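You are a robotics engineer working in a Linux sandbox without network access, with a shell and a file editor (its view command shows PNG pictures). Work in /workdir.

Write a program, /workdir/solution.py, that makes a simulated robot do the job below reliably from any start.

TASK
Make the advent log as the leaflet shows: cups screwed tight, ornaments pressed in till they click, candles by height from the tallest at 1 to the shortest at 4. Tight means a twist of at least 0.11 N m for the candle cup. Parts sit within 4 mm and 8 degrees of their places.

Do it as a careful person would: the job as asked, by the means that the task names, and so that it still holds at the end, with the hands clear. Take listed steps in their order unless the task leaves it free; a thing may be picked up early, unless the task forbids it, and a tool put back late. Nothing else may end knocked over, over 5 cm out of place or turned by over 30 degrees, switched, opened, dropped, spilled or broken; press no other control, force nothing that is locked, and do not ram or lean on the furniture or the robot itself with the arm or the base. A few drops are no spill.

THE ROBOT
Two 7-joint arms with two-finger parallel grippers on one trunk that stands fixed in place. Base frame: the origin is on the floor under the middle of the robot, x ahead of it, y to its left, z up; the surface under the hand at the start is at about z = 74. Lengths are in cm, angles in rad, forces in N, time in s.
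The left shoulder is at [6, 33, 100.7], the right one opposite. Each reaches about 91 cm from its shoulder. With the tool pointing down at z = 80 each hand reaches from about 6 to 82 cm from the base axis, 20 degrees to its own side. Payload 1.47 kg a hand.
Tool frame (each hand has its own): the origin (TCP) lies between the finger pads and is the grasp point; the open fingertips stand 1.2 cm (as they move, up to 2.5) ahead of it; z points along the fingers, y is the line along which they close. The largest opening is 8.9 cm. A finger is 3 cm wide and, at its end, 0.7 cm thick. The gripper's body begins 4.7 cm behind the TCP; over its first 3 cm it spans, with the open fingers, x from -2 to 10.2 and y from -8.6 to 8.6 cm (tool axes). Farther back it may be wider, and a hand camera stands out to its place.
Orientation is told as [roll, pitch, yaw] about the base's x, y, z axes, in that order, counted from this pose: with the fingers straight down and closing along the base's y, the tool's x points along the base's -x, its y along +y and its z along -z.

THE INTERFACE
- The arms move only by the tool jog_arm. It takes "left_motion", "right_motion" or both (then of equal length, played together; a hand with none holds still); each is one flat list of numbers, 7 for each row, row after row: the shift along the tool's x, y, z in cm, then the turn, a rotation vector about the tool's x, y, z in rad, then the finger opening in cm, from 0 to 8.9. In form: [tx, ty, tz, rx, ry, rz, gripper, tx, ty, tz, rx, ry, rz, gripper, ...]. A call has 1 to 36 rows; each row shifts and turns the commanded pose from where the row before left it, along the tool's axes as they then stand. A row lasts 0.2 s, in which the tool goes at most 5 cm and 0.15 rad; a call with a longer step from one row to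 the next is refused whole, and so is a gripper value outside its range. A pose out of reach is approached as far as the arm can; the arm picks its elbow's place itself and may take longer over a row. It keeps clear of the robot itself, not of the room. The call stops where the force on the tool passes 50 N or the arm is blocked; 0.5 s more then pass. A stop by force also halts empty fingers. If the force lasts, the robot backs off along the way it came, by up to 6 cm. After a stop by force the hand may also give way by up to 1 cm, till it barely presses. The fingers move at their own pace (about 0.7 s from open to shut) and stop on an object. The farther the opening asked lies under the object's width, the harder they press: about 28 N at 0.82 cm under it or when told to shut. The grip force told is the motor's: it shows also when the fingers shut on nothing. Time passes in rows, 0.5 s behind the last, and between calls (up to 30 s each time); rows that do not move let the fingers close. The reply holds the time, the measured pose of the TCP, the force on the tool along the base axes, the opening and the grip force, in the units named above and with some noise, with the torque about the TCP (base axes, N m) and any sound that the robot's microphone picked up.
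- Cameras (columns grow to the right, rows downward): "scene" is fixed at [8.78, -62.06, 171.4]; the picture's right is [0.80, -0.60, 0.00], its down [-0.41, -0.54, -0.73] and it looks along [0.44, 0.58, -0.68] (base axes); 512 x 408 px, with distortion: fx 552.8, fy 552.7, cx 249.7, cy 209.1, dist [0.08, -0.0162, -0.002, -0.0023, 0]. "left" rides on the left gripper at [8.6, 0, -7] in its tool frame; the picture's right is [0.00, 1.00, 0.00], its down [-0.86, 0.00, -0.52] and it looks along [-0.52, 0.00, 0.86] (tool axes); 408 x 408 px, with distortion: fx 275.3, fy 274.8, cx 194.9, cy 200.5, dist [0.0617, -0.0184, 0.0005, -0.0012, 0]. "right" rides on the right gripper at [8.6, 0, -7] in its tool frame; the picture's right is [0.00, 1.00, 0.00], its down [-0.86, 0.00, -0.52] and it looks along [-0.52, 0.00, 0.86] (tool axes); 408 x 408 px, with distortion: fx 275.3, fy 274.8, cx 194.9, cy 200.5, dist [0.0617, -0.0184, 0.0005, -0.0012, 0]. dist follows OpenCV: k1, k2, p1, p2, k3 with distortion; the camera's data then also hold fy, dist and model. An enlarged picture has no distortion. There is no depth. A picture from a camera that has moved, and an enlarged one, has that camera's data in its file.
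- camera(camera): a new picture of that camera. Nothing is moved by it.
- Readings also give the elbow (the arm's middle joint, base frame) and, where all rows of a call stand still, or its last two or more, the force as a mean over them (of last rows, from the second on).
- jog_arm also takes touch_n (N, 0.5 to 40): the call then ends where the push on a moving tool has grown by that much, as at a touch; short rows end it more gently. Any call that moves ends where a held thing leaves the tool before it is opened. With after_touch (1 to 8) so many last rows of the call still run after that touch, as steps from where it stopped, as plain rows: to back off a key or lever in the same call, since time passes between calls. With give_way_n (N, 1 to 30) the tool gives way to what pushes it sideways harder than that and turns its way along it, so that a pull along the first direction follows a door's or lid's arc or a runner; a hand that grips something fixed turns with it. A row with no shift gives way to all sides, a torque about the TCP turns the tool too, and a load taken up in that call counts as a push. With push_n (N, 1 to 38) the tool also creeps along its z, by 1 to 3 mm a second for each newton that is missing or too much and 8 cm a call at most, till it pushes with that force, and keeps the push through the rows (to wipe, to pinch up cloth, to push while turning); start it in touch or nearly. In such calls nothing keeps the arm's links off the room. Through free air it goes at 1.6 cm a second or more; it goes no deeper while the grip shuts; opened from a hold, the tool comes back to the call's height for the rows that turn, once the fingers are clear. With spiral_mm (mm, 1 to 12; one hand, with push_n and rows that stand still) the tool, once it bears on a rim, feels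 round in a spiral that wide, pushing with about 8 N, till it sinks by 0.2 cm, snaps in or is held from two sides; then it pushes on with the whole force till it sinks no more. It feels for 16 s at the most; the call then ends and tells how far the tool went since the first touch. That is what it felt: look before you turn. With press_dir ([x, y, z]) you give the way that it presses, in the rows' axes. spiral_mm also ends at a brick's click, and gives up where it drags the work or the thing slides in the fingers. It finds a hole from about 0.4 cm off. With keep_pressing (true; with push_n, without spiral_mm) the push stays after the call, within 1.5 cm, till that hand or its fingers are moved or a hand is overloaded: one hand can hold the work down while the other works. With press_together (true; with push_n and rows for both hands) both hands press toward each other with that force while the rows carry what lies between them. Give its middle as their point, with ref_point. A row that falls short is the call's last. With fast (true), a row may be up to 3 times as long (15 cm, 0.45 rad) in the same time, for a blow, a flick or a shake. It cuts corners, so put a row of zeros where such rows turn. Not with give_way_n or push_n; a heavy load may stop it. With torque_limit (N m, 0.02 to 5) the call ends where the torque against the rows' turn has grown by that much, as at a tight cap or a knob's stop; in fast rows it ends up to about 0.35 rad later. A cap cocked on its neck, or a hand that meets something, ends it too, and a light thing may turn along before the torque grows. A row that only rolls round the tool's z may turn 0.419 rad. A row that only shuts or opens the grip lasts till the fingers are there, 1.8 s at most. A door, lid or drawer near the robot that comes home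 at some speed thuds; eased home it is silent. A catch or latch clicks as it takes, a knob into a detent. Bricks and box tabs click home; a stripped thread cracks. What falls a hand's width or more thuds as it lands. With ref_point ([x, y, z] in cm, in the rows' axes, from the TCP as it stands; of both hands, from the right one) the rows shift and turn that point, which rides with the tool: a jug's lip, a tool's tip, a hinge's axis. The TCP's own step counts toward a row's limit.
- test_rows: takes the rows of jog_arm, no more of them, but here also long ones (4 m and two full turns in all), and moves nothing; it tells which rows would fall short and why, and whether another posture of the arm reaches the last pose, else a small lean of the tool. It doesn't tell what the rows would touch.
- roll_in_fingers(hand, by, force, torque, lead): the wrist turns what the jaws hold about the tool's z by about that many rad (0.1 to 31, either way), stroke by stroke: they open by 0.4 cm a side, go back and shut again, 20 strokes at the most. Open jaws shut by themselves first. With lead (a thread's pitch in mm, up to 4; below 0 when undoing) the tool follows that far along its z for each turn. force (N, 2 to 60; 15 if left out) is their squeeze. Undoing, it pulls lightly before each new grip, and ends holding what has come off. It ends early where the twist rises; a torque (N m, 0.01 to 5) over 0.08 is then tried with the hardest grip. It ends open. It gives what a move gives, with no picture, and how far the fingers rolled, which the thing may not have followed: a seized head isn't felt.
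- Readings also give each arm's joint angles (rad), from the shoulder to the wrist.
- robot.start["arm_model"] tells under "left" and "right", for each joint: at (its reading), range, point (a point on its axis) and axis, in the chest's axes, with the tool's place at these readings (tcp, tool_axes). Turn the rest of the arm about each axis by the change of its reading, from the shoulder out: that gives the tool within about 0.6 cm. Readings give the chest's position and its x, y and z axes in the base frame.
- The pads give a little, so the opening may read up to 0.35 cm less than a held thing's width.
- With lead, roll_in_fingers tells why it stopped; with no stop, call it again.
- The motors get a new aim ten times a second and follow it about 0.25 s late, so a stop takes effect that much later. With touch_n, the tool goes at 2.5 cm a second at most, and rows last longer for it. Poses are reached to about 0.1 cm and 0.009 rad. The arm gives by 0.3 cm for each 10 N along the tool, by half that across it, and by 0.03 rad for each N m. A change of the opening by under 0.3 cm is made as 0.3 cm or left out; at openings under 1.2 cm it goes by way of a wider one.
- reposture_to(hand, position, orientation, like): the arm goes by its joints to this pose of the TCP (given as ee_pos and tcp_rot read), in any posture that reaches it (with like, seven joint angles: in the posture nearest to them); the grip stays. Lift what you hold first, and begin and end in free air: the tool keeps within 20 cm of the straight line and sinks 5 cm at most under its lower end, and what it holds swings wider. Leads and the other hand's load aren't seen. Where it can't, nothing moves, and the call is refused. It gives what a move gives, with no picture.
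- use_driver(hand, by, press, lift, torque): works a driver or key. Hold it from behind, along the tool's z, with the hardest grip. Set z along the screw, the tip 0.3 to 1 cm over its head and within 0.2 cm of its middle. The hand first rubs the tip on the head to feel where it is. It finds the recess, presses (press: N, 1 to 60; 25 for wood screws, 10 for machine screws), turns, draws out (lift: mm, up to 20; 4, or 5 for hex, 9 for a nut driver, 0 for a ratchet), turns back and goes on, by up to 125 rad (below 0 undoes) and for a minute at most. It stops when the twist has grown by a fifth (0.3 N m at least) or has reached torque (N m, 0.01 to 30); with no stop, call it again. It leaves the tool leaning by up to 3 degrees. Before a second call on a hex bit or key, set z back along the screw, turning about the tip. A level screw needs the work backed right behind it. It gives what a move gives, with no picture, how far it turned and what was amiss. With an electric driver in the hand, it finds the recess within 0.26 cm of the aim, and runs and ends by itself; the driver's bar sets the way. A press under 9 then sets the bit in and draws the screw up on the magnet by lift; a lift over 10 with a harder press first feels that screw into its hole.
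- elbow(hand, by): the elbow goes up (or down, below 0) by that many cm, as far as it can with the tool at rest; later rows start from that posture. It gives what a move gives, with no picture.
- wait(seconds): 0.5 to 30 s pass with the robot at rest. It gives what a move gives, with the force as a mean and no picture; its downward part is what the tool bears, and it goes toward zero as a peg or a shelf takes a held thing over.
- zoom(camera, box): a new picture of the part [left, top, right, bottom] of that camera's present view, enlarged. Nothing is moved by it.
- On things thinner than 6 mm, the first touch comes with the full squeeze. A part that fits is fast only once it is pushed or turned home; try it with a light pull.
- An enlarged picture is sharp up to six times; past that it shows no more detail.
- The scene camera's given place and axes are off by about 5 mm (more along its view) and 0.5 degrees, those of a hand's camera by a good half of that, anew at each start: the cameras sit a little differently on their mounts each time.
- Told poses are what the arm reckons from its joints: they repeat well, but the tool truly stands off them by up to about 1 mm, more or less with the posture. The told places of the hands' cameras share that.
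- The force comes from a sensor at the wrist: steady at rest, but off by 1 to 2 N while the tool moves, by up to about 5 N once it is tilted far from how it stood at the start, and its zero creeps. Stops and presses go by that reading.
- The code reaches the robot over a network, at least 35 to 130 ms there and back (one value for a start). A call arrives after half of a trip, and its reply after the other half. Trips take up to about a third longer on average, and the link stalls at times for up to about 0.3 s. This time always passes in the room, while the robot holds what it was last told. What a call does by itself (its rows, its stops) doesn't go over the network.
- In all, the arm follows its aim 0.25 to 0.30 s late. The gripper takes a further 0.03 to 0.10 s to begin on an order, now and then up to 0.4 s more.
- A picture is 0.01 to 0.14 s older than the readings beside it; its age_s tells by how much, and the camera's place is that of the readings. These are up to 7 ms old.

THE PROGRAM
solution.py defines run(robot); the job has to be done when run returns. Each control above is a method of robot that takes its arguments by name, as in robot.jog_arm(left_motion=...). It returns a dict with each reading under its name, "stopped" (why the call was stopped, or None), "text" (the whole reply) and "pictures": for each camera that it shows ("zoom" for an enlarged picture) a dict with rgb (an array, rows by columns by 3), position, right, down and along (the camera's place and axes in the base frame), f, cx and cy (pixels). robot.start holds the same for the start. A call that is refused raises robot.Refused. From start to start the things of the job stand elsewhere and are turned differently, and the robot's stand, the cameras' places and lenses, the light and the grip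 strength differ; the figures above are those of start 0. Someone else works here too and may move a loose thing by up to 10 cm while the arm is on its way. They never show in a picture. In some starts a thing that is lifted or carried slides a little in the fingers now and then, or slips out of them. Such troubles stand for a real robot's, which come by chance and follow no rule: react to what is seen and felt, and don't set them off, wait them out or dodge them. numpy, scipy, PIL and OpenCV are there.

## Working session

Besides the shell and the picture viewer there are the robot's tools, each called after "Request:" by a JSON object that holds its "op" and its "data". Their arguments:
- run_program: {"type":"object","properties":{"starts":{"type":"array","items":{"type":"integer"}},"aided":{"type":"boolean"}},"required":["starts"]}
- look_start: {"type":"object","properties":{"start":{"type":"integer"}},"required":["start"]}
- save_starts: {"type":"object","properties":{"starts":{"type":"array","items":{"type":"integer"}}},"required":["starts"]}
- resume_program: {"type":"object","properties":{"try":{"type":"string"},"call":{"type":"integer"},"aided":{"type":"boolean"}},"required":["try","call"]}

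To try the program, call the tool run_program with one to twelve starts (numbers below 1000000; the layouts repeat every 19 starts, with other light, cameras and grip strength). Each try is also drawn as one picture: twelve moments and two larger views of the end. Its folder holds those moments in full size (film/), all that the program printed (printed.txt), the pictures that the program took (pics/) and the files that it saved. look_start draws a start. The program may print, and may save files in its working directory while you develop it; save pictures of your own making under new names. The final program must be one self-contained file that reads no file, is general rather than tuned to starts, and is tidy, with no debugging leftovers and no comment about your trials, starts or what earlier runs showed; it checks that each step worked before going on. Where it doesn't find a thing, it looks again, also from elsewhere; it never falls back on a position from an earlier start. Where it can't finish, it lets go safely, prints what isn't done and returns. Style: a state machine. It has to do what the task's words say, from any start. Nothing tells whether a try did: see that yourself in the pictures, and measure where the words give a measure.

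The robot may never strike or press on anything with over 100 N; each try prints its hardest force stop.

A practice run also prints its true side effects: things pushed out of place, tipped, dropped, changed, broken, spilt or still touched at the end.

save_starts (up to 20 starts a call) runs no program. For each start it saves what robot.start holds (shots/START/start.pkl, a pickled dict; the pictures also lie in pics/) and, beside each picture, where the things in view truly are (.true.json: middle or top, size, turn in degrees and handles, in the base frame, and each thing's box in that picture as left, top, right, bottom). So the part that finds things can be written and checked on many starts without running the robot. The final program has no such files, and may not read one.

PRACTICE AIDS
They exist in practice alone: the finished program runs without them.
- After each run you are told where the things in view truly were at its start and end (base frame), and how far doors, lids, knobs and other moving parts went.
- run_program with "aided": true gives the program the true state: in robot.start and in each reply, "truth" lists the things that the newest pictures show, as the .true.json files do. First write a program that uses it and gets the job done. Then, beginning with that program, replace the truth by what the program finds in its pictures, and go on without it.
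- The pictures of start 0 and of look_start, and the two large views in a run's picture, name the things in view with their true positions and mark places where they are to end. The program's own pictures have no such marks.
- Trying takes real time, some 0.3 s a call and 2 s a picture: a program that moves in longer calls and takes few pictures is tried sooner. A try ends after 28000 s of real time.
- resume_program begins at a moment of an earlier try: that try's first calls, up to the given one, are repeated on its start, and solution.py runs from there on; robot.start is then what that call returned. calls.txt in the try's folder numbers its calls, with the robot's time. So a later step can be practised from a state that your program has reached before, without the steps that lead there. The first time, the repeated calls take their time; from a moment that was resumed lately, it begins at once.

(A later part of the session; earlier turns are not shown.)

```bash
cd /workdir && ls && wc -l src/*.py dbg.py
```

```text
__pycache__
build.sh
dbg.py
dev.py
devlib.py
ds.py
ed.py
exp.py
kin.py
mont.py
pics
runs
shots
solution.py
src
start0
t1.py
t10.py
t11.py
t12.py
t13.py
t14.py
t15.py
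t16.py
t17.py
t18.py
t2.py
t3.py
t4.py
t5.py
t6.py
t7.py
t8.py
t9.py
v
   138 src/a_head.py
    86 src/b_parts.py
   102 src/c_view.py
   272 src/d_scene.py
   301 src/e_find.py
   209 src/f_arm.py
   435 src/g_plan.py
   142 src/h_bench.py
   309 src/i_job.py
    95 dbg.py
  2089 total
```

```bash
cd /workdir && cat src/a_head.py src/b_parts.py src/c_view.py
```

```text
"""Builds the advent log that the leaflet shows, with two arms and their hand cameras.

The job is a state machine (class Job, at the end). Lengths are in cm, angles in rad, forces in N.
"""
import functools
import itertools
import math
from dataclasses import dataclass, field

import cv2
import numpy as np
from scipy.ndimage import uniform_filter
from scipy.optimize import least_squares
from scipy.sparse.csgraph import dijkstra
from scipy.spatial.distance import cdist
from scipy.spatial.transform import Rotation

cv2.setNumThreads(1)

HANDS = ('left', 'right')
SIDE = {'left': 1, 'right': -1}
UP = np.array([0.0, 0.0, 1.0])

TABLE = 74.0
WORK_AREA = np.array([[28.0, -56.0], [90.0, 56.0]])
BOARD_SIZE = np.array([18.0, 20.0, 1.6])
SHEET_WIDTH, SHEET_LENGTH, SHEET_LEAN, STAND_DEPTH = 42.0, 29.7, math.radians(27), 19.3

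# The log's own frame lies in its top face; x points to the hole between the numbers 1 and 2.
LOG_RADIUS, LOG_HEIGHT, STUD_HEIGHT, PEG_LENGTH = 10.8, 4.5, 0.8, 1.1
LOG_TOP = TABLE + LOG_HEIGHT
CUP_FLOOR, CUP_RIM, THREAD_LENGTH, THREAD_LEAD = 1.2, 2.8, 0.3, 0.1
STUDS = [(4.7, 4.7), (4.7, -4.7), (-4.7, -4.7), (-4.7, 4.7)]
HOLES = {'cone': [(7.78, 0.0), (-7.78, 0.0)], 'toadstool': [(0.0, 7.78), (0.0, -7.78)], 'star': [(0.0, 0.0)]}
DIGITS = [
    [(3.16, 7.49), (5.05, 7.49), (4.59, 7.93)],
    [(4.59, -7.02), (4.97, -7.2), (5.08, -7.59), (4.95, -7.95), (4.53, -8.06), (4.17, -7.88), (3.16, -7.02),
     (3.16, -8.16)],
    [(-4.77, -7.02), (-5.03, -7.38), (-5.03, -7.8), (-4.74, -8.11), (-4.35, -8.11), (-4.09, -7.9), (-4.02, -7.54),
     (-3.91, -7.9), (-3.6, -8.06), (-3.29, -7.88), (-3.16, -7.46), (-3.34, -7.1)],
    [(-5.05, 7.25), (-3.19, 7.25), (-4.51, 8.19), (-4.51, 6.87)],
]


# ---------------------------------------------------------------- geometry

def unit(v):
    return v / np.maximum(np.linalg.norm(v, axis=-1, keepdims=True), 1e-9)


def turn(rotvec):
    return Rotation.from_rotvec(rotvec).as_matrix()


def rotvec_of(matrix):
    return Rotation.from_matrix(matrix).as_rotvec()


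def angle_between(a, b):
    return np.arccos(np.clip(np.sum(a * b, axis=-1), -1, 1))


def leaning(tilt, heading, spin=0.0):
    """Axes whose z leans by tilt from the vertical toward heading."""
    return Rotation.from_euler('ZYZ', [heading, tilt, spin]).as_matrix()


def grid(*axes):
    return np.stack(np.meshgrid(*axes, indexing='ij'), -1).reshape(-1, len(axes))


def span(half, step):
    return np.arange(-round(half / step), round(half / step) + 1) * step


def ramp(x, zero, one):
    return np.clip((x - zero) / (one - zero), 0, 1)


@dataclass
class Pose:
    p: np.ndarray
    R: np.ndarray

    def __matmul__(self, other):
        return Pose(self.p + self.R @ other.p, self.R @ other.R)

    def __call__(self, points):
        return np.asarray(points, float) @ self.R.T + self.p

    @property
    def axis(self):
        return self.R[:, 2]

    def inverse(self):
        return Pose(-self.R.T @ self.p, self.R.T)

    def shifted(self, by):
        return Pose(self.p + by, self.R)

    def turned(self, rotvec, about):
        R = turn(rotvec)
        return Pose(about + R @ (self.p - about), R @ self.R)


def flat(x, y, z, yaw=0.0):
    return Pose(np.array([x, y, z], float), turn(UP * yaw))


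def yaw_of(pose):
    return math.atan2(pose.R[1, 0], pose.R[0, 0])


@dataclass
class Solid:
    """A box (three half sizes) or a cylinder along z (radius, half length)."""
    pose: Pose
    half: tuple

    def distance(self, points):
        local = (points - self.pose.p) @ self.pose.R
        if len(self.half) == 2:
            local = np.stack([np.hypot(local[..., 0], local[..., 1]), local[..., 2]], -1)
        out = np.abs(local) - self.half
        return np.linalg.norm(np.maximum(out, 0), axis=-1) + np.minimum(out.max(-1), 0)

    def moved(self, pose):
        return Solid(pose @ self.pose, self.half)


def rod(z0, z1, radius):
    return Solid(flat(0, 0, (z0 + z1) / 2), (radius, (z1 - z0) / 2))


def lathe(*profile):
    """Corners of a round body from (height, radius) pairs."""
    a = np.linspace(0, 2 * np.pi, 24, endpoint=False)
    return np.vstack([np.c_[r * np.cos(a), r * np.sin(a), np.full(24, z)] for z, r in profile])


# ---------------------------------------------------------------- the parts

@dataclass(eq=False)
class Kind:
    """A part's shape. Its z runs from its foot to its head."""
    name: str
    colour: str
    pieces: list        # (colour, corners of a convex piece)
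    solids: list        # what the hand has to keep clear of
    body: float         # height of the middle of what shows its colour
    lying: float        # tilt at which it rests on its side

    @property
    def family(self):
        return self.name.split()[-1]

    @property
    def corners(self):
        return np.vstack([corners for _, corners in self.pieces])

    @property
    def length(self):
        return self.corners[:, 2].max()


def star_points(middle, outer, inner, thickness):
    for k in range(5):
        a = (k + np.array([0, -0.5, 0, 0.5])) * 2 * np.pi / 5
        r = np.array([0, inner, outer, inner])
        yield 'brass', np.vstack([np.c_[r * np.sin(a), np.full(4, y), middle + r * np.cos(a)]
                                  for y in (-thickness / 2, thickness / 2)])


def candle(name, height):
    return Kind(name + ' candle', 'red', [('red', lathe((0, 0.98), (height - 0.92, 0.98), (height - 0.5, 0.3)))],
                [rod(0, height - 0.2, 1.0)], height / 2, math.pi / 2)


PEG = ('peg', lathe((0, 0.2), (0.12, 0.28), (PEG_LENGTH, 0.28)))
CUP = Kind('cup', 'brass',
           [('brass', lathe((0, 1.33), (0.8, 1.33))), ('brass', lathe((0.8, 1.19), (2.4, 1.2))),
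            ('brass', lathe((2.4, 1.2), (2.74, 1.46), (2.8, 1.46)))],
           [rod(0, 2.4, 1.35), rod(2.4, 2.8, 1.5)], 1.4, math.radians(86))
CONE = Kind('cone', 'brown',
            [PEG, ('brown', lathe((1.15, 0.75), (1.6, 1.3), (2.3, 1.41), (3.2, 1.32), (4.4, 0.96), (5.47, 0.28)))],
            [rod(0, 1.1, 0.3), rod(1.1, 4.0, 1.45), rod(4.0, 5.5, 1.0)], 3.0, math.radians(105))
TOADSTOOL = Kind('toadstool', 'red',
                 [PEG, ('pale', lathe((1.1, 0.77), (1.6, 0.8), (3.05, 0.58))),
                  ('red', lathe((3.05, 1.63), (3.4, 1.6), (3.95, 1.37), (4.45, 0.88), (4.7, 0.25)))],
                 [rod(0, 1.1, 0.3), rod(1.1, 3.0, 0.8), rod(3.0, 4.0, 1.65), rod(4.0, 4.7, 1.2)], 3.7,
                 math.radians(99))
STAR = Kind('star', 'brass',
            [PEG, ('brass', lathe((1.1, 0.77), (2.25, 0.77), (2.6, 0.28))), ('brass', lathe((2.6, 0.27), (7.5, 0.27))),
             *star_points(8.33, 2.56, 1.17, 0.78)],
            [rod(0, 7.5, 0.3), rod(1.1, 2.4, 0.8), Solid(Pose(8.33 * UP, turn([np.pi / 2, 0, 0])), (2.5, 0.4))],
            8.33, math.radians(93))
CANDLES = [candle('tallest', 12.5), candle('tall', 10.0), candle('short', 7.5), candle('shortest', 5.0)]
KIT = [CUP] * 4 + [CONE] * 2 + [TOADSTOOL] * 2 + [STAR] + CANDLES


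@dataclass(eq=False)
class Part:
    kind: Kind
    pose: Pose
    views: list = field(default_factory=list)

    @property
    def middle(self):
        return self.pose(UP * self.kind.body)

    @property
    def tilt(self):
        return angle_between(self.pose.axis, UP)

    @property
    def solids(self):
        return [solid.moved(self.pose) for solid in self.kind.solids]

    @property
    def frame(self):
        """Its pose; for a round part, spun so that y is level."""
        if self.kind is STAR:
            return self.pose
        return Pose(self.pose.p, leaning(self.tilt, math.atan2(self.pose.axis[1], self.pose.axis[0])))


# ---------------------------------------------------------------- pictures

@dataclass
class Camera:
    """What is learnt about one camera: its colour cast and how it sits on its mount."""
    white: np.ndarray = None
    mount: Pose = field(default_factory=lambda: flat(0, 0, 0))

    def balance(self, pictures):
        """Takes the table, the greyest large surface, as white."""
        pixels = np.vstack([rgb[::4, ::4].reshape(-1, 3) for rgb in pictures]).astype(np.float32)
        grey = (np.ptp(pixels, axis=1) < 0.3 * pixels.max(1)) & (pixels.min(1) > 70)
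        table = np.median(pixels[grey], 0)
        self.white = table / table.mean()


def colour_maps(rgb, white):
    """How much each pixel looks like each material, from 0 to 1."""
    r, g, b = cv2.split(cv2.GaussianBlur(rgb.astype(np.float32), (0, 0), 0.8) / white)
    yellow, orange = (g - b) / (r + 8), (r - g) / (r + 8)
    glint = ramp(yellow - 1.6 * orange, -0.02, 0.04) * ramp(yellow, 0.13, 0.19) * ramp(r, 25, 45)
    brass = np.maximum(ramp(yellow, 0.29, 0.37), glint)
    red = ramp(orange, 0.38, 0.52) * ramp(yellow, 0.25, 0.15)
    brown = ramp(r - 150 * orange, 110, 85) * ramp(orange, 0.09, 0.17) * ramp(yellow, 0.2, 0.15) * (1 - red)
    wood = ramp(yellow, 0.11, 0.17) * ramp(r, 60, 90) * (1 - brass) * (1 - brown)
    pale = ramp(r - b, 6, 16) * ramp(yellow, 0.17, 0.11) * ramp(r, 95, 125) * ramp(orange, 0.2, 0.12)
    black = ramp(r, 65, 45) * ramp(orange, 0.17, 0.09)
    return {'brass': brass, 'red': red, 'brown': brown, 'wood': wood, 'pale': pale, 'black': black}


class View:
    """An undistorted picture, with the place it was taken from."""

    def __init__(self, picture, camera, robot_balls):
        u, _, vt = np.linalg.svd(np.array([picture['right'], picture['down'], picture['along']]).T)
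        self.told = Pose(np.array(picture['position'], float), u @ vt)
        self.camera = camera
        self.rgb = np.ascontiguousarray(picture['rgb'])
        self.size = np.array(self.rgb.shape[1::-1])
        self.f, self.centre = picture['f'], np.array([picture['cx'], picture['cy']])
        self.robot_balls = robot_balls
        self.evidence = {}

    @property
    def pose(self):
        return self.told @ self.camera.mount

    def project(self, points, pose=None):
        pose = pose or self.pose
        local = (points - pose.p) @ pose.R
        return local[..., :2] / np.maximum(local[..., 2:], 0.5) * self.f + self.centre

    def scale(self, point):
        """Pixels for each cm at that point."""
        pose = self.pose
        return self.f / max((point - pose.p) @ pose.axis, 0.5)

    def shows(self, point, margin=0.0):
        uv, rim = self.project(point), margin * self.scale(point)
        return (point - self.pose.p) @ self.pose.axis > 3 and np.all((uv > -rim) & (uv < self.size + rim))

    def sample(self, image, uv, outside):
        """The image at a table of pixels."""
        return cv2.remap(image, np.clip(uv, -9, 9999).astype(np.float32), None, cv2.INTER_LINEAR, borderValue=outside)

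    def on_plane(self, image, plane, half, step):
        """The image as it lies in the x-y plane of a pose, rows along y and columns along x."""
        pose = self.pose
        half = np.round(np.broadcast_to(half, 2) / step).astype(int)
        corner = plane([-half[0] * step, -half[1] * step, 0])
        lens = np.array([[self.f, 0, self.centre[0]], [0, self.f, self.centre[1]], [0, 0, 1]])
        matrix = lens @ pose.R.T @ np.c_[plane.R[:, :2] * step, corner - pose.p]
        out = cv2.warpPerspective(image, matrix, tuple(2 * half + 1), flags=cv2.INTER_LINEAR | cv2.WARP_INVERSE_MAP)
        x, y = np.arange(2 * half[0] + 1), np.arange(2 * half[1] + 1)[:, None]
        out[matrix[2, 0] * x + matrix[2, 1] * y + matrix[2, 2] < 1] = 0
        return out

    def paint(self, mask, corners, value=1, grow=0):
        hull = cv2.convexHull(np.clip(self.project(corners), -5000, 5000).astype(np.float32))
        hull = np.round(hull * 16).astype(np.int32)
        cv2.fillConvexPoly(mask, hull, value, shift=4)
        if grow:
            cv2.polylines(mask, [hull], True, value, 2 * grow, shift=4)

    def blank(self):
        return np.zeros(self.rgb.shape[:2], np.uint8)

    def robot_mask(self):
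        """Where the robot may be in the picture."""
        mask, pose = self.blank(), self.pose
        for ball in self.robot_balls:
            if (ball[:3] - pose.p) @ pose.axis > ball[3] + 1:
                centre = self.project(ball[:3], pose)
                radius = (ball[3] + 0.3) * self.scale(ball[:3]) / (unit(ball[:3] - pose.p) @ pose.axis)
                if np.abs(centre).max() < 20000:
                    cv2.circle(mask, (int(centre[0]), int(centre[1])), int(radius), 1, -1)
        return mask

    def colours(self):
        return colour_maps(self.rgb, self.camera.white)
```

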